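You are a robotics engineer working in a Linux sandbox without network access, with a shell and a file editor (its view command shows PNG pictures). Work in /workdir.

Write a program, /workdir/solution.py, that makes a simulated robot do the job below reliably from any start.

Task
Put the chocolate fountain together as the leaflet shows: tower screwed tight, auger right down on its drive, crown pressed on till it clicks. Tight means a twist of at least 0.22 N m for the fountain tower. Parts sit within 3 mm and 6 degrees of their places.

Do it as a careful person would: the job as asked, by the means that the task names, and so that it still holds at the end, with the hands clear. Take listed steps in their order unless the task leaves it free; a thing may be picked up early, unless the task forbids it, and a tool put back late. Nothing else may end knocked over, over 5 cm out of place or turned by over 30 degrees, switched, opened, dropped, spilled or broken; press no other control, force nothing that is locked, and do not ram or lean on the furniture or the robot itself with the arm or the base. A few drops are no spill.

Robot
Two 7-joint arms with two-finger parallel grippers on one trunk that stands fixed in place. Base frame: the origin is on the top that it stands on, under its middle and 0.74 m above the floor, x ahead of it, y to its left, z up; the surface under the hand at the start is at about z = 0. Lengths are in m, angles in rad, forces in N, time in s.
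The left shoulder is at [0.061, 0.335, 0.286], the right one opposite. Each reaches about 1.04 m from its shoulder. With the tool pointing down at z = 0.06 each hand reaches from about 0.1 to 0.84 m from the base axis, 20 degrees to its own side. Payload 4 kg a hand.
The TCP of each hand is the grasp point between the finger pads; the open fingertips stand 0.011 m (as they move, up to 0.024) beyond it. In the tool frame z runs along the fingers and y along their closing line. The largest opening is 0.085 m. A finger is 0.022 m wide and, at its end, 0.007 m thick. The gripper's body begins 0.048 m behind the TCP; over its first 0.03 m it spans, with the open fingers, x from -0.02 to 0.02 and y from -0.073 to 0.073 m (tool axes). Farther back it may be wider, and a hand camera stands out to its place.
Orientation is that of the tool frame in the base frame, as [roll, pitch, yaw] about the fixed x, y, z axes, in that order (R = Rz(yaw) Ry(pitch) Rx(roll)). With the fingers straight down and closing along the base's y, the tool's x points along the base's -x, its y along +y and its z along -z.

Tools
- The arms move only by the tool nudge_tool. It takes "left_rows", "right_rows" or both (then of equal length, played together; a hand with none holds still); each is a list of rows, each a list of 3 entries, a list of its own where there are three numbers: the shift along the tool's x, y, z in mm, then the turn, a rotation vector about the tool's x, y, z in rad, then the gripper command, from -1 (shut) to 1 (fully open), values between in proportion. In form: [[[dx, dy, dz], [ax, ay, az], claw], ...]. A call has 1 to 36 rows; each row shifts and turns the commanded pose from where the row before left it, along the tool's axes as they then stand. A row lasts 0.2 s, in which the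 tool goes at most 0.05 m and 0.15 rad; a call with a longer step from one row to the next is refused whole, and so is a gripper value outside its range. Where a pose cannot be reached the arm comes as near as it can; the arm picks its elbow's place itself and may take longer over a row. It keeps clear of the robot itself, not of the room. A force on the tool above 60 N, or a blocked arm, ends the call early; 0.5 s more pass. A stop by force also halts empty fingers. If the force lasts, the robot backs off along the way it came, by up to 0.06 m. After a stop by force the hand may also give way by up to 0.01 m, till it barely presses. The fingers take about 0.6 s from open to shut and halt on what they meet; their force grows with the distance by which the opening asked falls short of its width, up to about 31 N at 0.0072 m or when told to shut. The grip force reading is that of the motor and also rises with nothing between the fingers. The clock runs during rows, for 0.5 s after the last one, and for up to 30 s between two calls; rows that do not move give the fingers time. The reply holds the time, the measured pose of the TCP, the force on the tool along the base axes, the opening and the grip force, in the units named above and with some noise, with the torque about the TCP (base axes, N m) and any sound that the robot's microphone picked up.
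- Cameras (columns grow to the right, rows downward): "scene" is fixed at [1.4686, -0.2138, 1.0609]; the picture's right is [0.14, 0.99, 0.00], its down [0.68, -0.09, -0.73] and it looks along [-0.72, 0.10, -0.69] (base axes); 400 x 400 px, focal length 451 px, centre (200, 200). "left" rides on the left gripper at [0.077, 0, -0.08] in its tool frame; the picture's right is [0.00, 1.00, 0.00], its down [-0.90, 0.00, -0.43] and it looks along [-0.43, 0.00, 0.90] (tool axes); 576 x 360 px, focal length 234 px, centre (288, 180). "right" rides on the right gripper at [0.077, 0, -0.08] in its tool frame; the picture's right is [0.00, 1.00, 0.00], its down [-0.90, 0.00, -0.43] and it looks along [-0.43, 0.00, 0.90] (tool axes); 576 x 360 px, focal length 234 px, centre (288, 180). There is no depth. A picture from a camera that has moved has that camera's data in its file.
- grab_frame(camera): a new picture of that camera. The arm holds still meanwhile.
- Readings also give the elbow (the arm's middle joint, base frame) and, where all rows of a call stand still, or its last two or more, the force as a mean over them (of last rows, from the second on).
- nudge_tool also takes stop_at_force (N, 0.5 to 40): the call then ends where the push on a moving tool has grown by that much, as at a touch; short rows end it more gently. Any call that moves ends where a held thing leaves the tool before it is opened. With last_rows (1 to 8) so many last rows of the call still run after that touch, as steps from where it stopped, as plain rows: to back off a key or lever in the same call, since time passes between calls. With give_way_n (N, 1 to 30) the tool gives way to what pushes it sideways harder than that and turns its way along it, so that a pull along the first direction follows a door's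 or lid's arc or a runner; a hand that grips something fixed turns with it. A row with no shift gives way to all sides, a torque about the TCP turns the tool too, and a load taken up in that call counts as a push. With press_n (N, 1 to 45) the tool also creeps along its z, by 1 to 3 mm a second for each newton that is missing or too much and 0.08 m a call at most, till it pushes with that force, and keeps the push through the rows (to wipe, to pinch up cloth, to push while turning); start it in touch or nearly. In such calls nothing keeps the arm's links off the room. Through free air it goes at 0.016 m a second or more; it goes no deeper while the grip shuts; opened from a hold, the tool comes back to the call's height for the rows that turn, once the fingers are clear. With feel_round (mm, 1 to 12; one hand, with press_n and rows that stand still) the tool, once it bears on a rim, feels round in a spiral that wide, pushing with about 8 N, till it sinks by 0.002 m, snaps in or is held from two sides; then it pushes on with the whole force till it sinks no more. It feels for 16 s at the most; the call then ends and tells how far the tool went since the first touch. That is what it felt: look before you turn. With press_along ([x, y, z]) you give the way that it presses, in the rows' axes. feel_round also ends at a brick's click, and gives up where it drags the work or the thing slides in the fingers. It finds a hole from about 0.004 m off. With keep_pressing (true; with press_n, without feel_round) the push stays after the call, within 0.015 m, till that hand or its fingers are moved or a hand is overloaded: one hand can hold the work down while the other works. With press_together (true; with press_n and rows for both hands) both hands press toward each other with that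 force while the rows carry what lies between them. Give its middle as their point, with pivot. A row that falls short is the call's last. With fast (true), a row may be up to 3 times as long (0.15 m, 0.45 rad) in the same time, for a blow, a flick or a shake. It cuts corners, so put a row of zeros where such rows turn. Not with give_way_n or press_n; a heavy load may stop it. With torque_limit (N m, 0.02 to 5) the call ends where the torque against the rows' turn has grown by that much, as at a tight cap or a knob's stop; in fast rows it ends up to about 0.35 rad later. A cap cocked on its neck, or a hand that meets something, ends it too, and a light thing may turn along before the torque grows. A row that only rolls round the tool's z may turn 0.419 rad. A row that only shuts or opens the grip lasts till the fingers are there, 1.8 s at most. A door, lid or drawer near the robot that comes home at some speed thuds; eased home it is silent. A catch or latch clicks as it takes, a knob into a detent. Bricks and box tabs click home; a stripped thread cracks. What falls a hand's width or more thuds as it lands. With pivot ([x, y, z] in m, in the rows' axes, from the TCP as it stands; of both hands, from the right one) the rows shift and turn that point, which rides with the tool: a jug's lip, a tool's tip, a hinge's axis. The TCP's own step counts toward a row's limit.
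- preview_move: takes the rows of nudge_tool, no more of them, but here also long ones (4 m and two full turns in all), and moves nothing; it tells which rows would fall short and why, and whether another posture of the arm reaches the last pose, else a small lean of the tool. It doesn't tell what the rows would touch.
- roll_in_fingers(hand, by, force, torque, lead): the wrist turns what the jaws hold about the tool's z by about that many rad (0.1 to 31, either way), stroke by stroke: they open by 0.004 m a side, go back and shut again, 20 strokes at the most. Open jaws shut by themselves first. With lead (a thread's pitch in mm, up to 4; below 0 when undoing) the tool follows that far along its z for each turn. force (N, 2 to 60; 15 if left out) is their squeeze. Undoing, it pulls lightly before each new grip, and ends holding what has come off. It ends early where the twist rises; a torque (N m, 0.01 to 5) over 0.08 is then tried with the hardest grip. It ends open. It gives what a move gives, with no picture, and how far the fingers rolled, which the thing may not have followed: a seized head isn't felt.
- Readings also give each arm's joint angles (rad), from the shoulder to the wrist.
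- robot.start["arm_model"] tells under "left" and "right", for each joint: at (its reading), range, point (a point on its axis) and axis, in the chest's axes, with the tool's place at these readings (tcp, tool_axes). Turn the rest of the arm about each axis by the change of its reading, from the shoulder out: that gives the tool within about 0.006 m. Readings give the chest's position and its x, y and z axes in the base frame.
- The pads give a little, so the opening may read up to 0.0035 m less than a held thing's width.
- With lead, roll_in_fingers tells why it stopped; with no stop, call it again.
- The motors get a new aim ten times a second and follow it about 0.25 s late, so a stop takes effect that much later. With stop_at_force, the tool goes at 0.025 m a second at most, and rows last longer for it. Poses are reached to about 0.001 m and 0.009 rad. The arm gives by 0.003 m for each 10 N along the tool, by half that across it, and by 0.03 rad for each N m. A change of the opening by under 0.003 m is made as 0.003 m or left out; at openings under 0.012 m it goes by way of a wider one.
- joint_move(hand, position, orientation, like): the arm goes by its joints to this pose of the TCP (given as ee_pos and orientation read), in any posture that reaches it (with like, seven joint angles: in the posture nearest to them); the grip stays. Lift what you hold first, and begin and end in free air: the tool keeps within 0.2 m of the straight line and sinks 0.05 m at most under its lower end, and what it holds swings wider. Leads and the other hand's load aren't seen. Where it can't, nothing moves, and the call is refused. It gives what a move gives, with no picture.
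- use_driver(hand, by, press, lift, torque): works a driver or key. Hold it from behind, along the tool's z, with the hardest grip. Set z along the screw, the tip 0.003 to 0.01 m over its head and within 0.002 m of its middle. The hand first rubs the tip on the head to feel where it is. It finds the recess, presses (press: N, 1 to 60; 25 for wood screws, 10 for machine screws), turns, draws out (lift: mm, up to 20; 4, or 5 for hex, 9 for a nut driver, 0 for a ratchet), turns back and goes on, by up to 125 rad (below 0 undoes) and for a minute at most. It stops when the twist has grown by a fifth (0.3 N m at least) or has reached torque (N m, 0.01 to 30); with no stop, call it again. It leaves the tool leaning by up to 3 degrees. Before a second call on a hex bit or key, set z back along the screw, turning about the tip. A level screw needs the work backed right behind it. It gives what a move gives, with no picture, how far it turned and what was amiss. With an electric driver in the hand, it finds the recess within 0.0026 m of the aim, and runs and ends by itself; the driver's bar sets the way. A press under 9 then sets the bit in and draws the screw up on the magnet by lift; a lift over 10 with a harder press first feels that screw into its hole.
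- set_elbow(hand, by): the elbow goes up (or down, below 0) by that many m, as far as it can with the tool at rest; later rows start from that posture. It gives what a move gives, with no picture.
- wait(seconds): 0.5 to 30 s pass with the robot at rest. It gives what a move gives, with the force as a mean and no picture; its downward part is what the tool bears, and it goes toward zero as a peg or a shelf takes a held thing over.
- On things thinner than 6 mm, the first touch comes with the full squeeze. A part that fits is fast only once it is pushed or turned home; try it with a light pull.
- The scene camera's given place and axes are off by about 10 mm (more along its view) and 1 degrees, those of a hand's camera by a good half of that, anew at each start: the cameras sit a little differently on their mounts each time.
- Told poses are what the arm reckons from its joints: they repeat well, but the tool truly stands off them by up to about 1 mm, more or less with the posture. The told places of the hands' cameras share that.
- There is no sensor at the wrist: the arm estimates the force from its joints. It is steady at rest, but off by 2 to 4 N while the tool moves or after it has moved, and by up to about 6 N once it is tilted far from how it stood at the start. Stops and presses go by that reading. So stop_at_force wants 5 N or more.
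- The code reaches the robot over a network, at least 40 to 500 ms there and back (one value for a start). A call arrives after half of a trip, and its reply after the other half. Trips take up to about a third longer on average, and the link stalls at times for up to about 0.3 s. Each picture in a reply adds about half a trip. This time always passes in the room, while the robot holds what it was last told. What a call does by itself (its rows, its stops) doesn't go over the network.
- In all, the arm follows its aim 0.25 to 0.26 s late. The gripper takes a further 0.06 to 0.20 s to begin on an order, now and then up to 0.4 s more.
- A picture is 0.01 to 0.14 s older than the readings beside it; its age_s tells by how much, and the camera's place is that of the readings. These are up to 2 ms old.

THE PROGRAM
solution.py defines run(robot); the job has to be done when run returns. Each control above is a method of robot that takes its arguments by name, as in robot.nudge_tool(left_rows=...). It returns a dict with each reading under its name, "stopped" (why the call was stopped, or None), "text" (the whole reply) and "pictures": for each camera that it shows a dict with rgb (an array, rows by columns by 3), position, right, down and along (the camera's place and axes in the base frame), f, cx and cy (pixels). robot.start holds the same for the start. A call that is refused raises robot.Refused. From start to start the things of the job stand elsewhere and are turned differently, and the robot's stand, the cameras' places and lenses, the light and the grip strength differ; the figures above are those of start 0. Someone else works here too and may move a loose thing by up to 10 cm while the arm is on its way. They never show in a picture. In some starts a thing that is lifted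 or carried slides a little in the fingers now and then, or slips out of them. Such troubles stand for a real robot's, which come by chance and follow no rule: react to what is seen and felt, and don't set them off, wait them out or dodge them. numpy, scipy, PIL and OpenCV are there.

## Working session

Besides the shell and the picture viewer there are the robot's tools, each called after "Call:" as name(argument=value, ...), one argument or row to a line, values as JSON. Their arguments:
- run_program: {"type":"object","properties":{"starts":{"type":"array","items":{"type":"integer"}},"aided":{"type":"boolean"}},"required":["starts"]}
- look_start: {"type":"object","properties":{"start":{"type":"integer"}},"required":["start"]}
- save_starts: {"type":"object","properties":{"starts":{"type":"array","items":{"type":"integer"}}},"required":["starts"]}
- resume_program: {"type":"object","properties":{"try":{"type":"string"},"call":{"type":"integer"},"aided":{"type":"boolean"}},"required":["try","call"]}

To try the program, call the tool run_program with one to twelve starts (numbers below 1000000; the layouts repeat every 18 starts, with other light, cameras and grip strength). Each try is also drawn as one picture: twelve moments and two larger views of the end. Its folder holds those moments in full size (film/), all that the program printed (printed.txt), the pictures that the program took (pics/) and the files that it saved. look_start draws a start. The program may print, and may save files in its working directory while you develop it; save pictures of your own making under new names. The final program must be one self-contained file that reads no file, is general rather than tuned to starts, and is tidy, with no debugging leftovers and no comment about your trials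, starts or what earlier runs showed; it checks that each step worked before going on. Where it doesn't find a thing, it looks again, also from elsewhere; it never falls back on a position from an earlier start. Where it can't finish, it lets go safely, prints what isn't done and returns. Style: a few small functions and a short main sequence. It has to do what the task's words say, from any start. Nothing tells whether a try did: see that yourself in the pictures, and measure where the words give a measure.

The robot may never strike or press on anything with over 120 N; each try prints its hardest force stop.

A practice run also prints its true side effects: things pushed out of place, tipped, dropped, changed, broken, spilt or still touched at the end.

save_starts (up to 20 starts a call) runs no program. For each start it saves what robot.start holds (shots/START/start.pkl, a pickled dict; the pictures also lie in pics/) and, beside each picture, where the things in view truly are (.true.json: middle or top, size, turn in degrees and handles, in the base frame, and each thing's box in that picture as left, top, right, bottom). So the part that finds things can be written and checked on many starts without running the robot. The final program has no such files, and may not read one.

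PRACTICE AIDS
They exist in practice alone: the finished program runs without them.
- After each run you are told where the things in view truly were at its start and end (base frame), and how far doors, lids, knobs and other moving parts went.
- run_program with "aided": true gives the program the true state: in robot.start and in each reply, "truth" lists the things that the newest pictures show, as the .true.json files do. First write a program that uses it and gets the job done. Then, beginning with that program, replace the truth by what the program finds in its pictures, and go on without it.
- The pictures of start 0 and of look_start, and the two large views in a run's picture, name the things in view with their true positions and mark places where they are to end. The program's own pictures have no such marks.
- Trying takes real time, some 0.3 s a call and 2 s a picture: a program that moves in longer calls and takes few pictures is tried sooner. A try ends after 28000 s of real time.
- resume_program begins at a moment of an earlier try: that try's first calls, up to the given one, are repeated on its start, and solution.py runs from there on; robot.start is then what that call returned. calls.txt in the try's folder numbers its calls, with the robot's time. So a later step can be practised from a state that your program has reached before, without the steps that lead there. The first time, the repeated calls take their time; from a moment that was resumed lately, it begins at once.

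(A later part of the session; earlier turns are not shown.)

```bash
cd /workdir; cat src/e_steps.py
```

```text
# ---------------------------------------------------------------- taking and putting

SPINS = np.arange(24) * np.pi / 12
MEETING_PLACE = (0.45, 0.15, 0.38)


def lean_of(tool):
    return 180 - tilt_of(tool)


def looks_down(tool):
    return tool[2, :3] @ [-0.43, 0, 0.9] < -0.3


def before(tool):
    """Where the hand waits before it moves in on a grip."""
    return shifted(tool @ frame(-0.02 * UP), 0.035 * UP)


def crowding(room):
    return max(0, 0.03 - room) / 0.008 + 20 * (room < 0.002)


def landings(bench, hand, part, held):
    """The ways round in which a hand can set a part on the fountain: (cost, pose above it, pose at the seat)."""
    balls = hand_balls(part.width + 0.018)
    poses = [bench.seat(part) @ frame(turn=UP * spin) @ inverse(held) for spin in SPINS]
    return [(hand.strain(pose) + crowding(bench.room(balls, [pose], ignore=part)),
             shifted(pose, UP * (bench.top() + 0.02 - part.seat)), pose) for pose in poses]


def ranked(ways, start):
    """The landings for a hand that comes from a pose, best first."""
    return sorted([(cost + 0.6 * angle_between(start, hover) ** 2, hover, seated) for cost, hover, seated in ways],
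                  key=lambda way: way[0])


def best_grip(bench, part, pose, width, grips):
    """The hand and the tool pose that take a part, and bring it to its seat, with the most room and least strain."""
    level, balls, options = np.arctan2(pose[2, 1], pose[2, 0]), hand_balls(width + 0.02), []
    for hand, grip_pose in product(bench.hands, grips):
        ways = landings(bench, hand, part, inverse(grip_pose)) if grips is part.grips else []
        for spin in level + SPINS:
            tool = pose @ frame(turn=UP * spin) @ grip_pose
            floor = (placed(tool, balls[:, :3])[:, 2] - balls[:, 3]).min() - lowest(part, pose)
            room = bench.room(balls, [tool, before(tool), shifted(before(tool), 0.05 * UP)], ignore=part)
            if lean_of(tool) < 78 and floor > -0.003 and room > 0.002:
                outward = unit(tool[:2, 3] - pose[:2, 3]) @ unit(pose[:2, 3] - bench.axis[:2, 3]) * (part is BASIN)
                cost = hand.strain(tool) + crowding(room) + 4 * outward + 8 * (grip_pose is not grips[0])
                onward = [(later, [at_height(tool, hover[2, 3]), hover, seated])
                          for later, hover, seated in ranked(ways, tool)[:4:3]] or [(0, [])]
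                options += [(cost + later, hand, [before(tool), tool, *path]) for later, path in onward]
    hand, poses = bench.first_in_reach(options, f"the {part.name}")
    return hand, poses[1]


def choose_grip(bench, part, pose):
    """The hand, the tool pose and the width for a grip, and whether it is a spare grip."""
    with suppress(Trouble):
        return *best_grip(bench, part, pose, part.width, part.grips), part.width, False
    return *best_grip(bench, part, pose, *part.spare), part.spare[0], True


def close_look(hand, part, pose):
    """The exact pose of a part that is expected at a pose, or None."""
    views, pivot = [hand.look()], pose @ frame(UP * part.shape.height / 2)
    poses = [pivot @ frame(turn=turn) @ inverse(pivot) @ pose for turn in square(0.08, 0.08)]
    shifts = grid(span(0.016, 0.002), span(0.016, 0.002), span(0.006, 0.003))
    support, seen = settled(views, part, *search(views, part.shape, poses, shifts, [0.002] * 3 + [0.04] * 3))
    return seen if support > 0.72 * part.enough else None


def lift(bench, hand):
    """Lifts the gripped part a little and, if it lay under the basin's rim, draws it out from there."""
    pose, shape = bench.loose.pop(hand.part), hand.part.shape
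    points = placed(inverse(bench.axis) @ pose, np.vstack([shape.hull, shape.body]))
    nearest = min(points * [1, 1, 0], key=np.linalg.norm)
    covered = BASIN in bench.built and lowest(hand.part, pose) < 0.03
    out = unit(nearest) * max(0, BASIN.shape.radius + 0.012 - np.linalg.norm(nearest)) * covered
    bench.origin, raised = shifted(pose, out), shifted(hand.pose, 0.03 * UP)
    hand.go(raised, shifted(raised, out))


def take(bench, part):
    """Goes to a loose part, makes sure that it lies still, grips it and lifts it a little."""
    pose = bench.loose[part]
    hand, tool, width, spare = choose_grip(bench, part, pose)
    hand.fingers(max(width + 0.02, 0.034))
    for _ in range(4):
        bench.approach(hand, before(tool))
        seen = close_look(hand, part, pose)
        if seen is None:
            break
        tool, last = swing(pose, seen) @ tool, tool
        pose = bench.loose[part] = seen
        if distance(tool, last) < 0.002:
            hand.creep(tool, 8)
            hand.grasp(part, pose, width)
            lift(bench, hand)
            return hand_over(bench, hand) if spare else hand
    raise Trouble(f"the {part.name} is not where it was seen")


def measure_held(hand, margin=0):
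    """Measures how the part sits in the fingers, and returns the picture with the part blanked out.

    The pose known so far stays unless the new one fits better by the margin.
    """
    view, shape = hand.look(), hand.part.shape
    expected, pivot = hand.pose @ hand.held, hand.pose @ frame(0.012 * UP)
    turns = grid([0], span(0.4, min(0.05, 0.003 / shape.height)), span(0.15, 0.05) if hand.width < 0.01 else [0])
    poses = [pivot @ frame(turn=turn) @ inverse(pivot) @ expected for turn in turns]
    shifts = grid(span(0.009, 0.0015), span(0.0015, 0.0015), span(0.015, 0.0015)) @ hand.pose[:3, :3].T
    spread = [0.002, 0.0007, 0.0002 if shape.helix else 0.002, 0.02, 0.04, 0.04]
    unmoved = search([view], shape, [expected], np.zeros((1, 3)), spread, pivot, keep=3, spins=12)
    best = search([view], shape, poses, shifts, spread, pivot)
    support, pose = best if best[0] > unmoved[0] + 0.03 else unmoved
    if support < 0.65 * hand.part.enough:
        raise Trouble(f"the {hand.part.name} does not sit right in the fingers")
    if support > view.support(shape, expected) + margin:
        hand.held = inverse(hand.pose) @ pose
    view.blank(placed(pose, shape.hull))
    return view


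def meetings(bench, giver, taker):
    """The poses in which one hand can offer its part and the other can take it, best first."""
    mine, theirs = hand_balls(giver.width + 0.02), hand_balls(giver.part.width + 0.02)
    grips = [giver.held @ frame(turn=UP * spin) @ giver.part.grips[0] for spin in SPINS]
    rooms = [(cdist(mine[:, :3], placed(pose, theirs[:, :3])) - mine[:, 3:] - theirs[:, 3]).min() for pose in grips]
    offers = [frame(MEETING_PLACE, turn) for turn in Rotation.random(3000, 0).as_rotvec()]
    ways = [min([(giver.strain(offer) + taker.strain(offer @ pose) + crowding(room), offer, offer @ pose)
                 for pose, room in zip(grips, rooms) if room > min(0.03, 0.7 * max(rooms))], key=lambda way: way[0])
            for offer in sorted(offers, key=giver.strain)[:900]]
    return [(offer, tool) for _, offer, tool in sorted(ways, key=lambda way: way[0])[:80]
            if min(bench.room(giver.bulk(), [offer]), bench.room(theirs, [tool, tool @ frame(-0.08 * UP)])) > 0.02]


def hand_over(bench, giver):
    """Passes a fallen part to the other hand, which takes it by its usual grip; returns that hand."""
    part, taker, back = giver.part, bench.other(giver), frame(-0.08 * UP)
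    measure_held(giver)
    unwinding = bench.route(giver, giver.pointing_down(at_height(giver.pose, 0.26)[:3, 3]))[:2]
    if giver.reaches(*unwinding):
        giver.go(*unwinding)
    for offer, tool in meetings(bench, giver, taker):
        if giver.reaches(*bench.route(giver, offer)) and taker.reaches(tool @ back, tool):
            expected = offer @ giver.held
            giver.go(*bench.route(giver, offer))
            measure_held(giver)
            tool = swing(expected, giver.pose @ giver.held) @ tool
            taker.fingers(part.width + 0.02)
            taker.go(tool @ back)
            taker.creep(tool, 8)
            taker.grasp(part, giver.pose @ giver.held, part.width)
            bench.origin = frame(middle(part, bench.origin) * [1, 1, 0])
            let_go(giver)
            giver.back_off()
            return taker
    raise Trouble(f"the hands can't meet to pass the {part.name} on")


def viewpoint(bench, hand, hover):
    """A pose from which the camera sees the fountain beside the load; turned like `hover` if that looks down."""
    turned = hover if looks_down(hover) else hand.pose
    camera, side = turned[:3, :3] @ [0.077, 0, -0.08], middle(hand.part, hand.held)[1]
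    poses = []
    for way in [-np.sign(side)] if abs(side) > 0.04 else [-1, 1]:
        for depth in np.arange(0.18, 0.45, 0.02):
            place = bench.axis[:3, 3] + UP * (bench.top() - 0.04) - turned[:3, :3] @ [-0.25, 0.55 * way, 1] * depth
            pose = shifted(turned, place - camera - turned[:3, 3])
            if lowest(hand.part, pose @ hand.held) > 0.12 and bench.room(hand.bulk(), [pose]) > 0.025:
                break
        poses.append(pose)
    return min(poses, key=lambda pose: distance(pose, hand.pose))


def aimed(bench, hand, tool, height):
    """The pose nearest to `tool` with the held part upright on the fountain's axis and its foot at a height."""
    return swing(tool @ hand.held, at_height(bench.axis, height)) @ tool


def centred(bench, hand, height):
    """The hand's pose, shifted so that the held part's foot is on the fountain's axis at a height."""
    return shifted(hand.pose, (at_height(bench.axis, height) - hand.pose @ hand.held)[:3, 3])


def carry(bench, hand, part):
    """Brings the held part over the fountain, whose place it measures on the way."""
    for _ in range(5):
        options = [(cost, hand, [viewpoint(bench, hand, hover), hover, seated])
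                   for cost, hover, seated in ranked(landings(bench, hand, part, hand.held), hand.pose)[:12]]
        _, (lookout, hover, _) = bench.first_in_reach(options, f"the place of the {part.name}")
        hand.go(*bench.route(hand, lookout))
        if bench.track_fountain(measure_held(hand)) < 0.003:
            hand.go(*bench.route(hand, aimed(bench, hand, hover, bench.top() + 0.02)))
            measure_held(hand, margin=0.25 * (part is AUGER))       # its foot blends with the bore behind it
            hand.go(aimed(bench, hand, hand.pose, bench.top() + 0.015))
            return
    raise Trouble("the fountain does not stand still")


def foot_height(hand):
    return (hand.pose @ hand.held)[2, 3]


def lower(bench, hand, part):
    """Lowers the held part down the axis, feeling for the way where it catches; tells whether it got down."""
    rest = part.seat + part.proud
    if not hand.creep(centred(bench, hand, part.entry + 0.005), 6):
        hand.creep(centred(bench, hand, rest - 0.003), 6)
    for _ in range(2):
        if foot_height(hand) > rest + 0.0025:
            hand.press(8, feel_round=4)
    return foot_height(hand) < rest + 0.0025


def thread_in(bench, hand, part):
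    """Lowers the auger into the tower. Dragged over the rim it would tilt, so it is lifted between tries there."""
    for aside in [0 * UP, *(0.003 * spokes(np.pi / 3 * np.array([0, 2, 4, 1, 3, 5])))]:
        hand.go(shifted(centred(bench, hand, part.entry + 0.015), aside))
        hand.creep(shifted(centred(bench, hand, part.seat - 0.01), aside), 6)
        if foot_height(hand) < part.entry - 0.04:
            if foot_height(hand) > part.seat + 0.008:
                hand.press(8, feel_round=4)
            return foot_height(hand) < part.seat + 0.04
    return False


def let_go(hand):
    hand.fingers(max(hand.opening + 0.018, 0.034))
    hand.back_off()


def put(bench, hand, part):
    for _ in range(3):
        carry(bench, hand, part)
        if (thread_in if part is AUGER else lower)(bench, hand, part):
            let_go(hand)
            bench.lose(part, bench.axis[:3, 3])
            return
        hand.creep(shifted(hand.pose, UP * (bench.top() + 0.02 - foot_height(hand))), 15)
    raise Trouble(f"the {part.name} does not go down")


def put_back(bench, hand):
    """Brings the held part down where it was taken from or, if it can't get there, right below the hand."""
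    part, balls = hand.part, hand_balls(hand.opening + 0.018)
    goal = shifted(min((bench.origin @ frame(turn=UP * spin) @ inverse(hand.held) for spin in SPINS),
                       key=lambda pose: hand.strain(pose) + crowding(bench.room(balls, [pose]))), 0.03 * UP)
    with suppress(Trouble):
        if not hand.reaches(*bench.route(hand, goal)):
            hand.go_home()
        hand.go(*bench.route(hand, goal))
    with suppress(Trouble):
        hand.creep(shifted(hand.pose, -UP * (lowest(part, hand.pose @ hand.held) + 0.005)))
    bench.lose(part, middle(part, hand.pose @ hand.held))


def on_fountain(bench, view, part):
    """The pose of a part on the fountain, or None if the picture does not show it there."""
    if part is not BASIN:
        bench.track_fountain(view)
    seat, shape = bench.seat(part), AUGER_TOP if part is AUGER else part.shape
    poses, spread = [bench.seat(part, above) for above in np.arange(-0.002, 0.05, 0.002)], [0.0003, 0.0003, 0.003]
    support, pose = search([view], shape, poses, square(0.0015, 0.0005), spread + [1e-4] * 3, keep=8, spins=3)
    if shape.height < 0.1:
        poses = [seat @ frame(turn=turn) for turn in square(0.24, 0.12)]
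        shifts = grid(span(0.01, 0.002), span(0.01, 0.002), np.arange(0, 0.05, 0.002))
        askew = search([view], shape, poses, shifts, [0.002] * 3 + [0.04] * 3)
        support, pose = askew if askew[0] > support + 0.12 else (support, pose)
    return pose if support > 0.3 else None


def inspect(bench, part):
    """Looks for a part on the fountain: with a hand that is close by and looks down, and then from above."""
    looks = [hand.look for hand in bench.hands if distance(hand.pose, bench.seat(part)) < 0.3 and looks_down(hand.pose)]
    for look in [*looks, lambda: bench.overlook(bench.axis[:2, 3])[0]]:
        with suppress(Trouble):
            pose = on_fountain(bench, look(), part)
            if pose is not None:
                return pose
    return None


def sits(part, pose):
    return pose[2, 3] < part.seat + part.doubt and tilt_of(pose) < 5


# ---------------------------------------------------------------- driving parts home

def from_above(bench, height, opening):
    """Brings a hand, fingers down, over the fountain's axis, and returns it with its pose at that height."""
    options = [(hand.strain(pose), hand, [shifted(pose, 0.05 * UP), pose]) for hand in bench.hands
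               for pose in [hand.pointing_down(bench.axis[:3, 3] + UP * height)]]
    hand, (above, _) = bench.first_in_reach(options, "the fountain's top")
    hand.go(*bench.route(hand, above))
    hand.fingers(opening)
    bench.track_fountain(hand.look())
    return hand, hand.pointing_down(bench.axis[:3, 3] + UP * height)


def twist(hand, angle):
    """Grips the tower, turns it on and lets go; tells whether a twist well over the one asked for ended the turn."""
    hand.fingers(0)
    stop = hand.spin(angle, step=angle / 35, press_n=6, torque_limit=1.6 * TIGHT)
    hand.fingers(0.058)
    return "torque" in str(stop)


def tighten(hand, tool):
    """A slow turn with the fingers on the tower's thicker step, where they hold a greater twist."""
    hand.spin(-0.4 - hand.wrist)
    hand.creep(swing(hand.pose, at_height(tool, 0.211)) @ hand.pose)
    hand.spin(0.1)      # takes up the friction of the joints, which would else count as twist
    tight = twist(hand, 0.53)
    hand.back_off(0.04)
    return tight


def screw_tight(bench, pose):
    """Turns the tower stroke by stroke until it resists, then slowly up to its twist."""
    hand, tool = from_above(bench, 0.243, 0.058)
    tool[:2, 3], turns_left, tight = middle(TOWER, pose)[:2], (pose[2, 3] - TOWER.seat) / TOWER_PITCH, False
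    while not tight and turns_left > -2:
        angle = 4.2 if turns_left > 1 else 2.4
        hand.spin(-angle / 2 - hand.wrist)
        hand.creep(swing(hand.pose, tool) @ hand.pose)
        turns_left -= angle / (2 * np.pi)
        tight = (twist(hand, angle) or turns_left < -1.3) and tighten(hand, tool)
    hand.back_off()
    hand.spin(-hand.wrist)
    return tight


def turn_in(bench, pose):
    """Turns the auger under a light push, so that it drops over its drive."""
    hand, tool = from_above(bench, pose[2, 3] + AUGER.shape.height + 0.008, 0.034)
    hand.creep(tool)
    hand.close_on(AUGER, AUGER.width)
    hand.spin(1.3, step=0.1, press_n=5)
    let_go(hand)
    return True


def press_on(bench, pose):
    """Presses on the crown's rim with both fingertips, harder and harder until it clicks."""
    hand, tool = from_above(bench, pose[2, 3] + CROWN.shape.height + fingertip(0.039) + 0.005, 0.039)
    hand.creep(tool)
    hand.creep(shifted(tool, -0.012 * UP), 5)
    for force in (10, 16, 24, 32):
        if not any(each.clicked for each in bench.hands):
            hand.press(force, rows=6)
    hand.back_off(0.05)
    return any(each.clicked for each in bench.hands)


DRIVE_HOME = {TOWER: screw_tight, AUGER: turn_in, CROWN: press_on}


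# ---------------------------------------------------------------- the job

def withdraw(bench):
    """Frees the hands and takes them out of the way."""
    for hand in bench.hands:
        with suppress(Trouble, bench.robot.Refused):
            if hand.part:
                put_back(bench, hand)
            if hand.claw == -1:
                let_go(hand)
        with suppress(Trouble, bench.robot.Refused):
            hand.park()


def attempt(bench, part, pose):
    """Fetches a loose part, or drives home one that is on the fountain at a pose; tells whether it should be fast."""
    try:
        if pose is not None:
            return DRIVE_HOME[part](bench, pose)
        put(bench, take(bench, part), part)
    except (Trouble, bench.robot.Refused) as trouble:
        print(trouble)
        if pose is None:
            busy = max(bench.hands, key=lambda hand: distance(hand.pose, hand.home))
            bench.lose(part, middle(part, bench.loose[part]) if part in bench.loose else busy.pose[:3, 3])
        withdraw(bench)
    return part not in (TOWER, CROWN)


def install(bench, part):
    """Puts a part on the fountain, drives it home if it needs that, and checks that it sits."""
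    pose = None
    for _ in range(8):
        if pose is None:
            bench.find(part)
        fast = attempt(bench, part, pose)
        pose = inspect(bench, part) if np.linalg.norm(bench.hints[part] - bench.axis[:2, 3]) < 0.12 else None
        if pose is not None and fast and sits(part, pose):
            bench.built.append(part)
            return
        if pose is not None and (part not in DRIVE_HOME or tilt_of(pose) > 12):
            bench.loose[part], pose = pose, None
    raise Trouble(f"the {part.name} could not be put in its place")


def run(robot):
    bench = Bench(robot)
    try:
        for hand in bench.hands:
            hand.go_home()
        for hand in reversed(bench.hands):
            calibrate(bench, hand)
        for part in STEPS:
            install(bench, part)
        print("The fountain is put together.")
    except (Trouble, robot.Refused) as trouble:
        print(f"Stopped: {trouble}. Not done:", ", ".join(part.name for part in STEPS if part not in bench.built))
    withdraw(bench)
```

```bash
cd /workdir; cat src/c_hand.py src/d_bench.py
```

```text
# ---------------------------------------------------------------- the hands

TRAVEL_HEIGHT = 0.32
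PLAIN_POSTURE = [-0.3, 0.25, 0, 1.2, 0, 1.7, 0]


class Trouble(Exception):
    """A step did not work; it may be tried again."""


def at_height(pose, z):
    return shifted(pose, UP * (z - pose[2, 3]))


def angle_between(a, b):
    return np.linalg.norm(turn_of(inverse(a) @ b))


def between(start, goal, share):
    turned = start @ frame(turn=share * turn_of(inverse(start) @ goal))
    return shifted(turned, share * (goal - start)[:3, 3])


def swing(old, new):
    """The least motion that brings the axis and foot of one pose onto those of another."""
    hinge = np.cross(old[:3, 2], new[:3, 2])
    angle = np.arctan2(np.linalg.norm(hinge), old[:3, 2] @ new[:3, 2])
    return frame(new[:3, 3], unit(hinge) * angle) @ frame(-old[:3, 3])


def hand_balls(opening, *load):
    """Balls (x, y, z, radius) in the tool frame that stand for the fingers, a load, the camera and the wrist."""
    fingers = [((hull[:, None] + hull) / 2)[np.triu_indices(len(hull))] for hull in finger_hulls(opening)]
    return np.vstack([np.pad(np.vstack([*fingers, *load]), ((0, 0), (0, 1))),
                      grid([0.077], [-0.04, 0, 0.04], [-0.095], [0.025]),
                      grid([0], [0], np.arange(-0.115, -0.34, -0.04), [0.048])])


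class Hand:
    def __init__(self, robot, side):
        self.robot, self.side, self.sign = robot, side, 1 if side == "left" else -1
        self.shoulder = np.array([0.061, 0.335 * self.sign, 0.286])
        self.home = self.pointing_down([0.44, 0.46 * self.sign, 0.42])
        self.mount = np.eye(4)      # where the camera truly sits, seen from its told pose
        self.part = self.held = None        # what the fingers hold, and its pose in the tool frame
        self.claw, self.width, self.clicked = 1.0, 0.0, False
        self.read(robot.start)

    def read(self, reply):
        turn = Rotation.from_euler("xyz", reply[self.side + "_orientation"]).as_rotvec()
        self.pose, self.opening = frame(reply[self.side + "_ee_pos"], turn), reply[self.side + "_opening"]
        self.wrist = self.sign * reply[self.side + "_joint angles"][6]
        self.clicked |= "snap" in str(reply.get("heard"))

    def look(self):
        return View(self.robot.grab_frame(camera=self.side)["pictures"][self.side], self)

    def pointing_down(self, place, turn=0):
        """Fingers down at a place, with the camera on the side away from the shoulder, or turned from there."""
        x, y, _ = place - self.shoulder
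        return frame(place, UP * (np.arctan2(y, x) + turn)) @ DOWN

    def strain(self, pose):
        """How awkward a pose is for this arm. The right one has to stay high, for the leaflet stands on its side."""
        wrist = placed(pose, -0.317 * UP)
        return np.square([(np.linalg.norm(wrist - self.shoulder) - 0.5) / 0.15,
                          angle_between(pose, self.pointing_down(wrist)) / 1.8,
                          max(0, 0.1 - self.sign * wrist[1]) / 0.2,
                          max(0, 0.32 - wrist[2]) / 0.05 * (self.side == "right")]).sum()

    def rows(self, path, step, turn):
        rows = []
        for start, goal in zip([self.pose, *path], path):
            way, twist = (goal - start)[:3, 3], turn_of(inverse(start) @ goal)
            count = int(max(np.linalg.norm(way) / step, np.linalg.norm(twist) / turn)) + 1
            for k in range(count):
                shift = way @ between(start, goal, k / count)[:3, :3] * 1000 / count
                rows.append([shift.tolist(), (twist / count).tolist(), self.claw])
        return rows

    def reaches(self, *path):
        try:
            return "every row is in reach" in self.robot.preview_move(
                **{self.side + "_rows": self.rows(path, 1, 4)})["text"]
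        except self.robot.Refused:
            return False

    def play(self, rows, **options):
        """Runs rows and tells why they were stopped, if they were."""
        for first in range(0, len(rows), 36):
            reply = self.robot.nudge_tool(**{self.side + "_rows": rows[first:first + 36]}, **options)
            self.read(reply)
            if self.part and self.opening < 0.4 * self.width:
                part, self.part = self.part, None
                raise Trouble(f"the {part.name} slipped out of the fingers")
            if reply["stopped"]:
                return reply["stopped"]
        return None

    def go(self, *path):
        """Moves through free air."""
        stop = self.play(self.rows(path, 0.03 if self.part else 0.04, 0.13))
        if stop or distance(self.pose, path[-1]) > 0.012:
            raise Trouble(f"the {self.side} hand did not arrive: {stop}")

    def rise(self):
        """Goes up above everything; where a joint is at its end, it turns the fingers down on the way."""
        for pose in (self.pose, self.pointing_down(self.pose[:3, 3])):
            self.play(self.rows([at_height(pose, self.home[2, 3])], 0.04, 0.13))
            if self.pose[2, 3] > 0.27:
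                return
        raise Trouble(f"the {self.side} hand can't rise")

    def go_home(self):
        """Rises, then goes out of the way by its joints, which puts the arm back into its plain posture."""
        self.rise()
        angles = Rotation.from_matrix(self.home[:3, :3]).as_euler("xyz")
        try:
            self.read(self.robot.joint_move(hand=self.side, position=self.home[:3, 3].tolist(),
                                            orientation=angles.tolist(), like=PLAIN_POSTURE))
        except self.robot.Refused:
            self.go(self.home)

    def park(self):
        if distance(self.pose, self.home) > 0.02:
            self.go_home()

    def creep(self, goal, force=7):
        """Moves slowly, no farther than to a touch."""
        return self.play(self.rows([goal], 0.005, 0.03), stop_at_force=force)

    def spin(self, angle, step=0.2, **options):
        count = int(abs(angle) / step) + 1
        return self.play([[[0, 0, 0], [0, 0, float(angle / count)], self.claw]] * count, **options)

    def press(self, force, rows=4, **options):
        still = [[0, 0, 0], [0, 0, 0], self.claw]
        return self.play([still] * rows, press_n=force, press_along=(-self.pose[2, :3]).tolist(), **options)

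    def fingers(self, opening):
        self.part, self.claw = None, float(np.clip(opening / 0.0425 - 1, -1, 1))
        self.spin(0)

    def close_on(self, part, width):
        self.fingers(0)
        if abs(self.opening - width) > 0.0025 + 0.05 * width:
            self.fingers(width + 0.02)
            raise Trouble(f"the fingers missed the {part.name}")

    def grasp(self, part, pose, width):
        self.close_on(part, width)
        self.part, self.held, self.width = part, inverse(self.pose) @ pose, width

    def back_off(self, by=0.07):
        self.go(self.pose @ frame(-by * UP))

    def bulk(self):
        """Balls that stand for the hand as it is, with what it holds."""
        return hand_balls(self.opening, *([placed(self.held, self.part.shape.hull)] if self.part else []))


# ---------------------------------------------------------------- what is where

LOOKOUTS = [(0.42, -0.05), (0.22, 0.08), (0.68, -0.27), (0.3, 0.26), (0.28, -0.15), (0.5, 0.1), (0.12, 0.12)]
FAINT, LIKELY, CLEAR = 0.2, 0.26, 0.3       # grades of clarity
ROBOT_COLUMNS = [(0, 0, 0.025), (0.061, 0.335, 0.05), (0.061, -0.335, 0.05)]


class Bench:
    """The two hands, the fountain as far as it is built, and the loose parts as last seen."""

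    def __init__(self, robot):
        self.robot, self.hands = robot, [Hand(robot, "right"), Hand(robot, "left")]
        self.axis, self.built, self.loose, self.hints = None, [], {}, {}
        self.origin = None      # where the part in hand came from

    def other(self, hand):
        return self.hands[hand is self.hands[0]]

    def seat(self, part, above=0):
        return self.axis @ frame(UP * (part.seat + above))

    def top(self):
        return max(0.101, *(part.seat + part.shape.height for part in self.built))

    def room(self, balls, poses, ignore=None):
        """The least distance between these balls, carried through the poses, and the things on the table."""
        points, radii = np.vstack([placed(pose, balls[:, :3]) for pose in poses]), np.tile(balls[:, 3], len(poses))
        things = [(part, self.seat(part)) for part in self.built] + list(self.loose.items())
        gaps = [part.shape.gaps(placed(inverse(pose), points)) for part, pose in things if part is not ignore]
        gaps += [np.linalg.norm(points[:, :2] - column, axis=1) - radius for *column, radius in ROBOT_COLUMNS]
        return (np.array(gaps) - radii).min()

    def route(self, hand, goal):
        """Up, across and down: high over everything with an empty hand, no higher than needed with a load."""
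        if distance(hand.pose, goal) < 0.02 and angle_between(hand.pose, goal) < 0.1:
            return [goal]
        lowest_way = max(hand.pose[2, 3], goal[2, 3], 0 if hand.part else TRAVEL_HEIGHT)
        for height in lowest_way + np.arange(0, 0.3, 0.03):
            path = [at_height(hand.pose, height), at_height(goal, height), goal]
            if self.room(hand.bulk(), [between(*path[:2], share) for share in np.linspace(0, 1, 14)]) > 0.015:
                return path
        return [at_height(hand.pose, lowest_way + 0.1), at_height(goal, lowest_way + 0.1), goal]

    def approach(self, hand, goal):
        """Follows the route, and feels its way down the last stretch."""
        *way, _ = self.route(hand, goal)
        if way:
            hand.go(*way)
        if hand.creep(goal, 15):
            raise Trouble(f"something is in the {hand.side} hand's way")

    def first_in_reach(self, options, what):
        """Of (cost, hand, poses to pass), the cheapest that the arm can do; the other hand makes way."""
        for _, hand, poses in sorted(options, key=lambda option: option[0])[:60]:
            self.other(hand).park()
            if hand.reaches(*self.route(hand, poses[0]), *poses[1:]):
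                return hand, poses
        raise Trouble(f"no hand reaches {what}")

    def overlook(self, spot, hands=None):
        """Two pictures from high above a spot, a hand's width apart."""
        options = [(hand.strain(pose) + (np.linalg.norm(aside) / 0.06) ** 2, hand, [pose @ frame(step), pose])
                   for hand in hands or self.hands for aside in square(0.12, 0.06)
                   for pose in [hand.pointing_down(aside + [spot[0], spot[1], TRAVEL_HEIGHT])]
                   for step in [(0.06, 0.06 * hand.sign, 0)]]
        hand, poses = self.first_in_reach(options, "a place to look from")
        hand.go(*self.route(hand, poses[0]))
        hand.fingers(0.085)
        first = hand.look()
        hand.go(poses[1])
        return [hand.look(), first]

    def survey(self, views):
        """Notes the untouched parts that the pictures clearly show, and blanks out all known parts in them."""
        for part in (BASE, BASIN, *TIERS, TOWER, AUGER, CROWN):
            if part not in self.built and part not in self.hints:
                pose = scan(views, part, 0)
                if clarity(views, part, pose) > CLEAR:
                    self.loose[part] = pose
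            pose = self.seat(part) if part in self.built else self.loose.get(part)
            for view in views if pose is not None else []:
                view.blank(placed(pose, part.shape.hull))

    def lose(self, part, near):
        self.loose.pop(part, None)
        self.hints[part] = near[:2]

    def confirm(self, part, views, pose):
        """Notes a doubtful find if new pictures from above it show the part too."""
        if clarity(views, part, pose) > FAINT:
            spot = middle(part, pose)
            outward = (spot - self.axis[:3, 3]) * [1, 1, 0]     # the basin would hide what lies close beside it
            closer = self.overlook(spot + unit(outward) * max(0, 0.22 - np.linalg.norm(outward)))
            pose = study(closer + views, part, spot)
            if clarity(closer, part, pose) > LIKELY and clarity(views, part, pose) > FAINT:
                self.loose[part] = pose

    def find(self, part):
        """Finds a loose part: looks where it was last, then all over the table, for any way that it can rest."""
        spots = LOOKOUTS[1:] + LOOKOUTS[:1]
        if part in self.hints:
            spots = sorted([self.hints[part], *spots], key=lambda spot: np.linalg.norm(spot - self.hints[part]))
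        while spots and part not in self.loose:
            with suppress(Trouble):
                views = self.overlook(spots.pop(0))
                self.survey(views)
                for tilt in part.rests:
                    if part not in self.loose:
                        self.confirm(part, views, scan(views, part, tilt))
        if part not in self.loose:
            raise Trouble(f"the {part.name} is nowhere to be seen")

    def find_base(self, hand):
        for spot in ([] if self.axis is None else [self.axis[:2, 3]]) + LOOKOUTS:
            support, pose = spot_base(self.overlook(spot, [hand])[0], [0.4, 0], 0.42)
            if support > BASE.enough:
                self.axis, self.built = frame(pose[:3, 3] * [1, 1, 0]), [BASE]
                return
        raise Trouble("the base is nowhere to be seen")

    def track_fountain(self, view):
        """Measures the fountain's axis anew and tells how far it has moved."""
        shape, spread = Shape(*loops_in_place(self.built)), [0.003, 0.003, 0.001, 0.003, 0.003, 1e-6]
        support, pose = search([view], shape, [self.axis], square(0.012, 0.002), spread)
        if support < 0.3:
            poses = [shifted(self.axis, spot) for spot in square(0.15, 0.05)]
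            support, pose = search([view], shape, poses, square(0.026, 0.002), spread)
        if support < 0.3:
            raise Trouble("the fountain is not where it was")
        if BASIN in self.built:
            core = BOSS if TOWER not in self.built else Shape(*loops_in_place(self.built[2:]))
            support, exact = refine([view], core, pose, [0.001, 0.001, 0.0005, 0.002, 0.002, 1e-6])
            pose = exact if support > 0.35 else pose
        old, self.axis = self.axis, frame(placed(pose, UP * (self.top() - 0.03)) * [1, 1, 0])
        return distance(old, self.axis)


def spot_base(view, near, reach):
    """The base in the picture of a camera whose mount is only roughly known."""
    poses = [frame(spot + [*near, 0]) for spot in square(reach, 0.06)]
    shifts = grid(span(0.03, 0.003), span(0.03, 0.003), span(0.02, 0.008))
    return search([view], BASE.shape, poses, shifts, [0.005] * 3 + [0.02] * 3, keep=3)


def fit_mount(hand, views, sightings):
    """The camera mount and the place of the base that agree with all the views."""
    def scene(x):
        mount, base = inverse(frame(x[:3], x[3:6])), frame([*(sightings[0][:2, 3] + x[6:]), 0])
        return [(view, BASE.shape, mount @ inverse(view.told) @ base) for view in views]

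    def misses(x):
        wanted = [placed(inverse(view.camera) @ pose, 0.07 * UP) for view, pose in zip(views, sightings)]
        errors = np.array([placed(seen, 0.07 * UP) for *_, seen in scene(x * spread)]) - wanted
        return np.r_[errors.ravel() / 0.0007, x]

    spread = np.array([0.006, 0.006, 0.01, 0.01, 0.01, 0.01, 0.02, 0.02])
    x = least_squares(misses, np.zeros(8)).x * spread
    x += fit(lambda more: scene(x + more), spread)
    hand.mount = frame(x[:3], x[3:6])
    return frame([*(sightings[0][:2, 3] + x[6:]), 0])


def calibrate(bench, hand):
    """Finds how a hand's camera sits on its mount, from pictures of the base taken from several sides."""
    stations = [((0, 0, 0.21), 0), ((-0.05, 0.05, 0.21), 1.2), ((0.05, 0.06, 0.21), -1.2),
                ((-0.06, 0.1, 0.36), -0.5), ((0.05, -0.08, 0.34), 0.7), ((-0.07, -0.02, 0.22), 0)]
    for _ in range(4):
        bench.find_base(hand)
        views, sightings = [], []
        for offset, turn in stations:
            pose = hand.pointing_down(bench.axis[:3, 3] + offset, turn)
            if hand.reaches(pose):
                hand.go(pose)
                view = hand.look()
                support, seen = spot_base(view, bench.axis[:2, 3], 0)
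                if support < BASE.enough:
                    break
                views.append(view)
                sightings.append(seen)
        if len(views) >= 4:
            bench.axis = fit_mount(hand, views, sightings)
            if min(view.support(BASE.shape, bench.axis) for view in views) > 0.4:
                return
    raise Trouble(f"the {hand.side} camera could not be calibrated")
```

```bash
cd /workdir; cat src/a_vision.py
```

```text
"""Puts the chocolate fountain together, guided by the two hand cameras and by touch."""
from contextlib import suppress
from dataclasses import dataclass
from itertools import product

import cv2
import numpy as np
from scipy.optimize import least_squares
from scipy.spatial.distance import cdist
from scipy.spatial.transform import Rotation

UP = np.array([0.0, 0.0, 1.0])
DIRECTIONS = 12


# ---------------------------------------------------------------- poses (4 x 4 matrices)

def unit(v):
    return v / (np.linalg.norm(v, axis=-1, keepdims=True) + 1e-12)


def frame(place=(0, 0, 0), turn=(0, 0, 0)):
    pose = np.eye(4)
    pose[:3, :3] = Rotation.from_rotvec(turn).as_matrix()
    pose[:3, 3] = place
    return pose


def inverse(pose):
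    return np.linalg.inv(pose)


def placed(pose, points):
    return points @ pose[:3, :3].T + pose[:3, 3]


def shifted(pose, by):
    return frame(by) @ pose


def turn_of(pose):
    return Rotation.from_matrix(pose[:3, :3]).as_rotvec()


def tilt_of(pose):
    return np.degrees(np.arccos(np.clip(pose[2, 2], -1, 1)))


def distance(a, b):
    return np.linalg.norm(a[:3, 3] - b[:3, 3])


def spokes(angles):
    return np.stack([np.cos(angles), np.sin(angles), 0 * angles], axis=-1)


def grid(*axes):
    return np.stack(np.meshgrid(*axes), axis=-1).reshape(-1, len(axes))


# ---------------------------------------------------------------- shapes

class Shape:
    """A turned part, from closed (radius, height) outlines in mm.

    A helix is (radius, from, to, pitch); ribs are (number, inner radius, outer radius, width, from, to).
    """

    def __init__(self, *outlines, helix=None, ribs=None, tint=None):
        self.loops = [np.array(outline, float) for outline in outlines]
        self.helix, self.ribs, self.tint = helix, ribs, tint
        self.period = 2 * np.pi if helix else 2 * np.pi / ribs[0] if ribs else 0
        self.corners = np.vstack(self.loops) / 1000
        self.sides = np.vstack([np.roll(loop, -1, 0) - loop for loop in self.loops]) / 1000
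        self.sides_before = np.vstack([loop - np.roll(loop, 1, 0) for loop in self.loops]) / 1000
        self.radius, self.height = self.corners.max(0)
        self.spacing = min(0.003, np.sqrt(self.radius * (self.radius + self.height)) / 30)
        self.hull = self.swept(np.maximum(self.corners, [helix[0] / 1000 if helix else 0, 0]), 16)
        self.body = self.swept(np.vstack([self.corners + share * self.sides for share in (0.2, 0.5, 0.8)]), 3)
        self.body *= [0.8, 0.8, 1]

    @staticmethod
    def swept(profile, count):
        out = spokes(np.linspace(0, 2 * np.pi, count, endpoint=False))[:, None]
        return (out * profile[:, :1] + UP * profile[:, 1:]).reshape(-1, 3)

    def gaps(self, points):
        """The distance of each point from the part's surface."""
        offsets = np.c_[np.hypot(points[:, 0], points[:, 1]), points[:, 2]][:, None] - self.corners
        share = np.clip((offsets * self.sides).sum(2) / (self.sides ** 2).sum(1), 0, 1)
        return np.linalg.norm(offsets - share[..., None] * self.sides, axis=2).min(1) - 0.007 * bool(self.helix)

    def rings(self, eye):
        """Points and tangents of the circles that are creases or contours."""
        counts = np.ceil(2 * np.pi * self.corners[:, 0] / self.spacing).astype(int)
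        k = np.repeat(np.arange(len(counts)), counts)
        out = spokes(np.concatenate([np.linspace(0, 2 * np.pi, n, endpoint=False) for n in counts]))
        points = out * self.corners[k, :1] + UP * self.corners[k, 1:]
        sight = np.c_[-(eye - points)[:, 2], ((eye - points) * out).sum(1)]
        before, after = unit(self.sides_before[k]), unit(self.sides[k])
        keep = ((before * after).sum(1) < 0.7) | ((before * sight).sum(1) * (after * sight).sum(1) < 0)
        return points[keep], np.cross(UP, out)[keep]

    def flanks(self, eye):
        """Points and tangents of the straight contours of the cones and cylinders."""
        counts = np.round(np.abs(self.sides[:, 1]) / self.spacing).astype(int)
        k = np.tile(np.repeat(np.arange(len(counts)), counts), 2)
        share = np.tile(np.concatenate([(np.arange(n) + 0.5) / max(n, 1) for n in counts]), 2)
        (r, z), (dr, dz) = (self.corners[k] + share[:, None] * self.sides[k]).T, unit(self.sides[k]).T
        cosine = (r - dr / dz * (z - eye[2])) / (np.hypot(eye[0], eye[1]) + 1e-9)
        side = np.repeat([1, -1], len(k) // 2)
        out = spokes(np.arctan2(eye[1], eye[0]) + side * np.arccos(np.clip(cosine, -1, 1)))
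        keep = (np.abs(cosine) < 1) & (r > 0)
        return (out * r[:, None] + UP * z[:, None])[keep], (out * dr[:, None] + UP * dz[:, None])[keep]

    def flights(self, eye):
        """Points and tangents of the half of the helix that faces the eye."""
        radius, low, high, pitch = np.array(self.helix) / 1000
        z = np.arange(low, high, abs(pitch) / 32)
        out = spokes(2 * np.pi * z / pitch)
        keep = out[:, :2] @ unit(eye[:2]) > -0.3
        tangents = unit(np.cross(UP, out) * 2 * np.pi * radius + UP * pitch)
        return (out * radius + UP * z[:, None])[keep], tangents[keep]

    def rib_edges(self, eye):
        """Points and tangents of both edges of each rib, on the side that faces the eye."""
        inner, outer, width, low, high = np.array(self.ribs[1:]) / 1000
        angle, side, r = grid(np.arange(self.ribs[0]) * self.period, [-0.5, 0.5], np.linspace(inner, outer, 7)).T
        out = spokes(angle)
        return out * r[:, None] + np.cross(UP, out) * width * side[:, None] + UP * np.clip(eye[2], low, high), out

    def hides(self, points, eye):
        """Whether the line of sight to each point passes through one of the part's faces."""
        ray = unit(eye - points)
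        start = points + 0.0015 * ray
        flat = np.abs(self.sides[:, 1]) < 1e-6
        rise = np.where(flat, 1e-5, self.sides[:, 1])
        r0 = self.corners[:, 0] + self.sides[:, 0] / rise * (start[:, 2:] - self.corners[:, 1])
        r1 = self.sides[:, 0] / rise * ray[:, 2:]
        a = (ray[:, :2] ** 2).sum(1)[:, None] - r1 ** 2 + 1e-12
        b = (start[:, :2] * ray[:, :2]).sum(1)[:, None] - r0 * r1
        c = (start[:, :2] ** 2).sum(1)[:, None] - r0 ** 2
        half = np.sqrt(np.maximum(b * b - a * c, 0)) / np.abs(a)
        far = -b / a + np.array([half, -half])
        share = (start[:, 2:] + far * ray[:, 2:] - self.corners[:, 1]) / rise
        return ((half > np.where(flat, 0, 0.001)) & (far > 0) & (share > 0) & (share < 1)).any(axis=(0, 2))

    def weights(self, points):
        """Ribs tell a part from mere rings, and its ends tell one turn of a helix from the next: these count more."""
        if self.helix:
            return 1.0 + 3 * (np.abs(points[:, 2] - self.height / 2) > self.height / 2 - 0.002)
        return 1.0 + 2 * np.isin(points[:, 2], np.array(self.ribs[-2:] if self.ribs else []) / 1000)

    def edges(self, eye):
        """The edges that an eye sees, all in the part's own frame."""
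        found = [self.rings(eye), self.flanks(eye)] + ([self.rib_edges(eye)] if self.ribs else [])
        if self.helix:
            covered = self.helix[2] / 1000 * (abs(unit(eye - UP * self.height / 2)[2]) > 0.7)
            found = [(p[keep], t[keep]) for p, t in found for keep in [(p[:, 2] >= covered) | (p[:, 2] == 0)]]
            found.append(self.flights(eye))
        points, tangents = (np.vstack(rows) for rows in zip(*found))
        seen = ~self.hides(points, eye)
        return points[seen], tangents[seen]


# ---------------------------------------------------------------- pictures

def edge_points(rgb):
    """For each pixel: whether an edge runs through it, where exactly, and the angle of its normal."""
    lab = cv2.GaussianBlur(cv2.cvtColor(rgb.astype(np.float32) / 255, cv2.COLOR_RGB2Lab), (0, 0), 0.7)
    gx, gy = cv2.Scharr(lab, -1, 1, 0, scale=1 / 32), cv2.Scharr(lab, -1, 0, 1, scale=1 / 32)
    xx, yy, xy = (gx * gx).sum(2), (gy * gy).sum(2), (gx * gy).sum(2)
    angle = np.arctan2(cv2.GaussianBlur(2 * xy, (0, 0), 1), cv2.GaussianBlur(xx - yy, (0, 0), 1)) / 2
    slope = np.sqrt((xx + yy + np.hypot(xx - yy, 2 * xy)) / 2)
    pixels = np.dstack(np.meshgrid(np.arange(rgb.shape[1]), np.arange(rgb.shape[0]))).astype(np.float32)
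    normal = np.dstack([np.cos(angle), np.sin(angle)])
    ahead, behind = (cv2.remap(slope, pixels + way * normal, None, cv2.INTER_CUBIC) for way in (1, -1))
    bend = 2 * slope - ahead - behind
    grain = np.percentile(slope, 30)
    crest = (slope >= ahead) & (slope > behind) & (slope > 0.4 + 1.6 * grain) & (bend > 0.15 * slope)
    _, chain, sizes, _ = cv2.connectedComponentsWithStats(crest.astype(np.uint8))
    exact = pixels + normal * ((ahead - behind) / (2 * np.maximum(bend, 1e-6)))[..., None]
    return crest & (sizes[chain, cv2.CC_STAT_AREA] >= 6), exact, angle


def tints(rgb):
    """Where the picture is cream and where it is brown, measured against its own light greys."""
    level = np.log(cv2.GaussianBlur(rgb.astype(np.float32), (0, 0), 1) + 6)
    hue = level[..., :1] - level[..., 1:]
    hue -= np.median(hue[level[..., 1] >= np.percentile(level[..., 1], 70)], axis=0)
    return {"brown": hue[..., 0] > 0.12, "cream": (hue[..., 1] > 0.05) & (hue[..., 0] < 0.15)}


def fingertip(opening):
    """How far the fingertips stand beyond the TCP."""
    return np.sqrt(0.0571 ** 2 - (opening / 2 - 0.0047) ** 2) - 0.032


def finger_hulls(opening):
    """Corners of the fingers and of their links, in the tool frame."""
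    tip, gap = fingertip(opening), opening / 2 + 0.0005
    pad = np.vstack([grid([-0.012, 0.012], [gap, gap + 0.014], [tip + 0.001]),
                     grid([-0.014, 0.014], [gap, gap + 0.02], [tip - 0.04])])
    link = np.vstack([grid([-0.019, 0.019], [gap + 0.003, gap + 0.033], [tip - 0.037]),
                      grid([-0.021, 0.021], [0.008, 0.073], [-0.075])])
    return [corners * [1, side, 1] for corners in (pad, link) for side in (1, -1)]


class View:
    """A picture of a hand camera, with its edges sorted by direction."""

    def __init__(self, picture, hand):
        self.hand, self.tool = hand, hand.pose
        self.told = frame(picture["position"])
        axes = np.column_stack([picture["right"], picture["down"], picture["along"]])
        self.told[:3, :3] = Rotation.from_matrix(axes).as_matrix()
        self.focal, self.centre = picture["f"], np.array([picture["cx"], picture["cy"]]) - 0.5
        self.tints = tints(picture["rgb"])
        crest, exact, angle = edge_points(picture["rgb"])
        self.free = np.pad(np.ones(np.array(crest.shape) - 6, np.uint8), 3)
        for corners in finger_hulls(hand.opening):
            self.blank(placed(self.tool, corners))
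        crest[0, 0], angle[0, 0] = True, np.nan
        self.points, self.nearest, self.answer = exact[crest], [], []
        for k in range(DIRECTIONS):
            chosen = crest & ~(np.cos(2 * angle - 2 * np.pi * k / DIRECTIONS) < 0.76)
            gap, label = cv2.distanceTransformWithLabels(1 - chosen.astype(np.uint8), cv2.DIST_L2, 5,
                                                         labelType=cv2.DIST_LABEL_PIXEL)
            self.nearest.append(np.flatnonzero(chosen[crest]).astype(np.int32)[label - 1])
            near = np.exp(-gap ** 2 / 5)
            self.answer.append((near - cv2.blur(near, (17, 17))).astype(np.float16))
        self.nearest, self.answer = np.array(self.nearest), np.array(self.answer)

    @property
    def camera(self):
        return self.told @ self.hand.mount

    def project(self, points):
        return points[..., :2] / np.maximum(points[..., 2:], 0.01) * self.focal + self.centre

    def blank(self, corners):
        """Leaves out the part of the picture that these corners span."""
        pixels = self.project(placed(inverse(self.camera), corners))
        cv2.fillConvexPoly(self.free, cv2.convexHull(pixels.round().astype(np.int32)), 0)

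    def cells(self, pixels):
        """Row and column of each place in the picture, and whether the view is free there."""
        column, row = (np.clip(pixels[..., i].round(), 0, self.free.shape[1 - i] - 1).astype(int) for i in (0, 1))
        return row, column, self.free[row, column] > 0

    def shows(self, points, within):
        """Whether each point is in free view and no farther from the camera than this."""
        seen = placed(inverse(self.camera), points)
        return self.cells(self.project(seen))[2] & (np.linalg.norm(seen, axis=1) < within)

    def outline(self, shape, seen):
        """Distinct edge points of a shape whose pose in the camera is `seen`, with their normals and directions."""
        points, tangents = shape.edges(inverse(seen)[:3, 3])
        local = placed(seen, points)
        cells = np.round(local[:, :2] / local[:, 2:] * placed(seen, UP * shape.height / 2)[2] / (1.4 * shape.spacing))
        distinct = np.unique(cells @ [1, 4096], return_index=True)[1]
        points, tangents = points[distinct], tangents[distinct]
        along = unit(self.project(placed(seen, points + 1e-4 * tangents)) - self.project(placed(seen, points)))
        normals = along[:, ::-1] * [1, -1]
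        classes = np.round(np.arctan2(normals[:, 1], normals[:, 0]) / np.pi * DIRECTIONS).astype(int) % DIRECTIONS
        return points, normals, classes

    def match(self, shape, seen):
        """Each edge point with its normal, the nearest edge in the picture, the gap to it, and whether in view."""
        points, normals, classes = self.outline(shape, seen)
        pixels = self.project(placed(seen, points))
        row, column, free = self.cells(pixels)
        found = self.points[self.nearest[classes, row, column]]
        across = ((pixels - found) * normals).sum(1)
        gap = np.sqrt(np.maximum(((pixels - found) ** 2).sum(1) - 0.8, across ** 2))
        return points, normals, found, np.where(free, gap, 99), free

    def colouring(self, shape, body):
        """1 where these points of the shape's body have its colour, less where they don't."""
        if shape.tint is None:
            return 1
        row, column, free = self.cells(self.project(body))
        share = (self.tints[shape.tint][row, column] & free).sum(-1) / (free.sum(-1) + 1)
        return np.minimum(1, 0.4 + 2 * share)

    def support(self, shape, pose):
        """The share of the shape's edges that the picture bears out."""
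        seen = inverse(self.camera) @ pose
        points, *_, gap, free = self.match(shape, seen)
        weights = shape.weights(points)
        share = weights @ np.exp(-gap ** 2 / 1.3) / max(weights @ free, 0.6 * weights.sum(), 1)
        return share * self.colouring(shape, placed(seen, shape.body))

    def sweep(self, shape, pose, shifts):
        """A rough support for the shape at each of these shifts from a pose."""
        back = inverse(self.camera)
        points, _, classes = self.outline(shape, back @ pose)
        every = slice(None, None, 1 + len(points) // 160)
        shifts = (shifts @ back[:3, :3].T)[:, None]
        row, column, free = self.cells(self.project(placed(back @ pose, points[every]) + shifts))
        total = (self.answer[classes[every], row, column] * free).sum(1, dtype=np.float32)
        colouring = self.colouring(shape, placed(back @ pose, shape.body) + shifts)
        return colouring * total / np.maximum(free.sum(1), 0.6 * free.shape[1] + 1)


# ---------------------------------------------------------------- fitting shapes to pictures

def fit(scene, spread, blurs=(2.5, 2, 1.5, 1.2, 1, 0.8, 0.7, 0.7)):
    """The unknowns x, each expected within its spread, for which the shapes of scene(x) lie on the pictures' edges.

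    scene(x) lists (view, shape, pose of the shape in that view's camera).
    """
    x, steps = np.zeros(len(spread)), np.diag(spread) * 0.001
    for blur in blurs:
        nearby = [scene(x + step) for step in steps]
        matrix, pull = np.eye(len(x)), -x / spread
        for k, (view, shape, seen) in enumerate(scene(x)):
            points, normals, found, gap, _ = view.match(shape, seen)
            errors = np.array([((view.project(placed(pose, points)) - found) * normals).sum(1)
                               for pose in [seen] + [other[k][2] for other in nearby]])
            slopes = (errors[1:] - errors[0]) / 0.001
            weighted = slopes * (shape.weights(points) if shape.helix else 1) / (1 + (gap / blur) ** 2 / 2) ** 3
            matrix, pull = matrix + weighted @ slopes.T, pull - weighted @ errors[0]
        x = x + np.linalg.solve(matrix, pull) * spread
    return x


def refine(views, shape, pose, spread, pivot=None):
    """Support and pose of the best fit near a pose; spread holds the shifts and turns to expect about the pivot."""
    pivot = pose @ frame(UP * shape.height / 2) if pivot is None else pivot
    offset, backs = inverse(pivot) @ pose, [inverse(view.camera) for view in views]

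    def moved(x):
        return pivot @ frame(x[:3], x[3:6]) @ offset @ frame(turn=UP * x[6])

    pose = moved(fit(lambda x: [(view, shape, back @ moved(x)) for view, back in zip(views, backs)],
                     np.r_[spread, shape.period / 20 + 1e-6]))
    return np.mean([view.support(shape, pose) for view in views]), pose


def search(views, shape, poses, shifts, spread, pivot=None, keep=6, spins=6):
    """Support and pose of the best fit among these poses, each shifted by any of the shifts."""
    spins = np.unique(np.arange(spins) * shape.period / spins)
    rough = []
    for pose in (pose @ frame(turn=UP * spin) for pose in poses for spin in spins):
        supports = sum(view.sweep(shape, pose, shifts) for view in views)
        rough.append((supports.max(), shifted(pose, shifts[supports.argmax()])))
    rough.sort(key=lambda hit: -hit[0])
    return max((refine(views, shape, pose, spread, pivot) for _, pose in rough[:keep]), key=lambda hit: hit[0])


def span(half, step):
    return np.arange(-round(half / step), round(half / step) + 1) * step


def square(half, step):
    return grid(span(half, step), span(half, step), [0])
```

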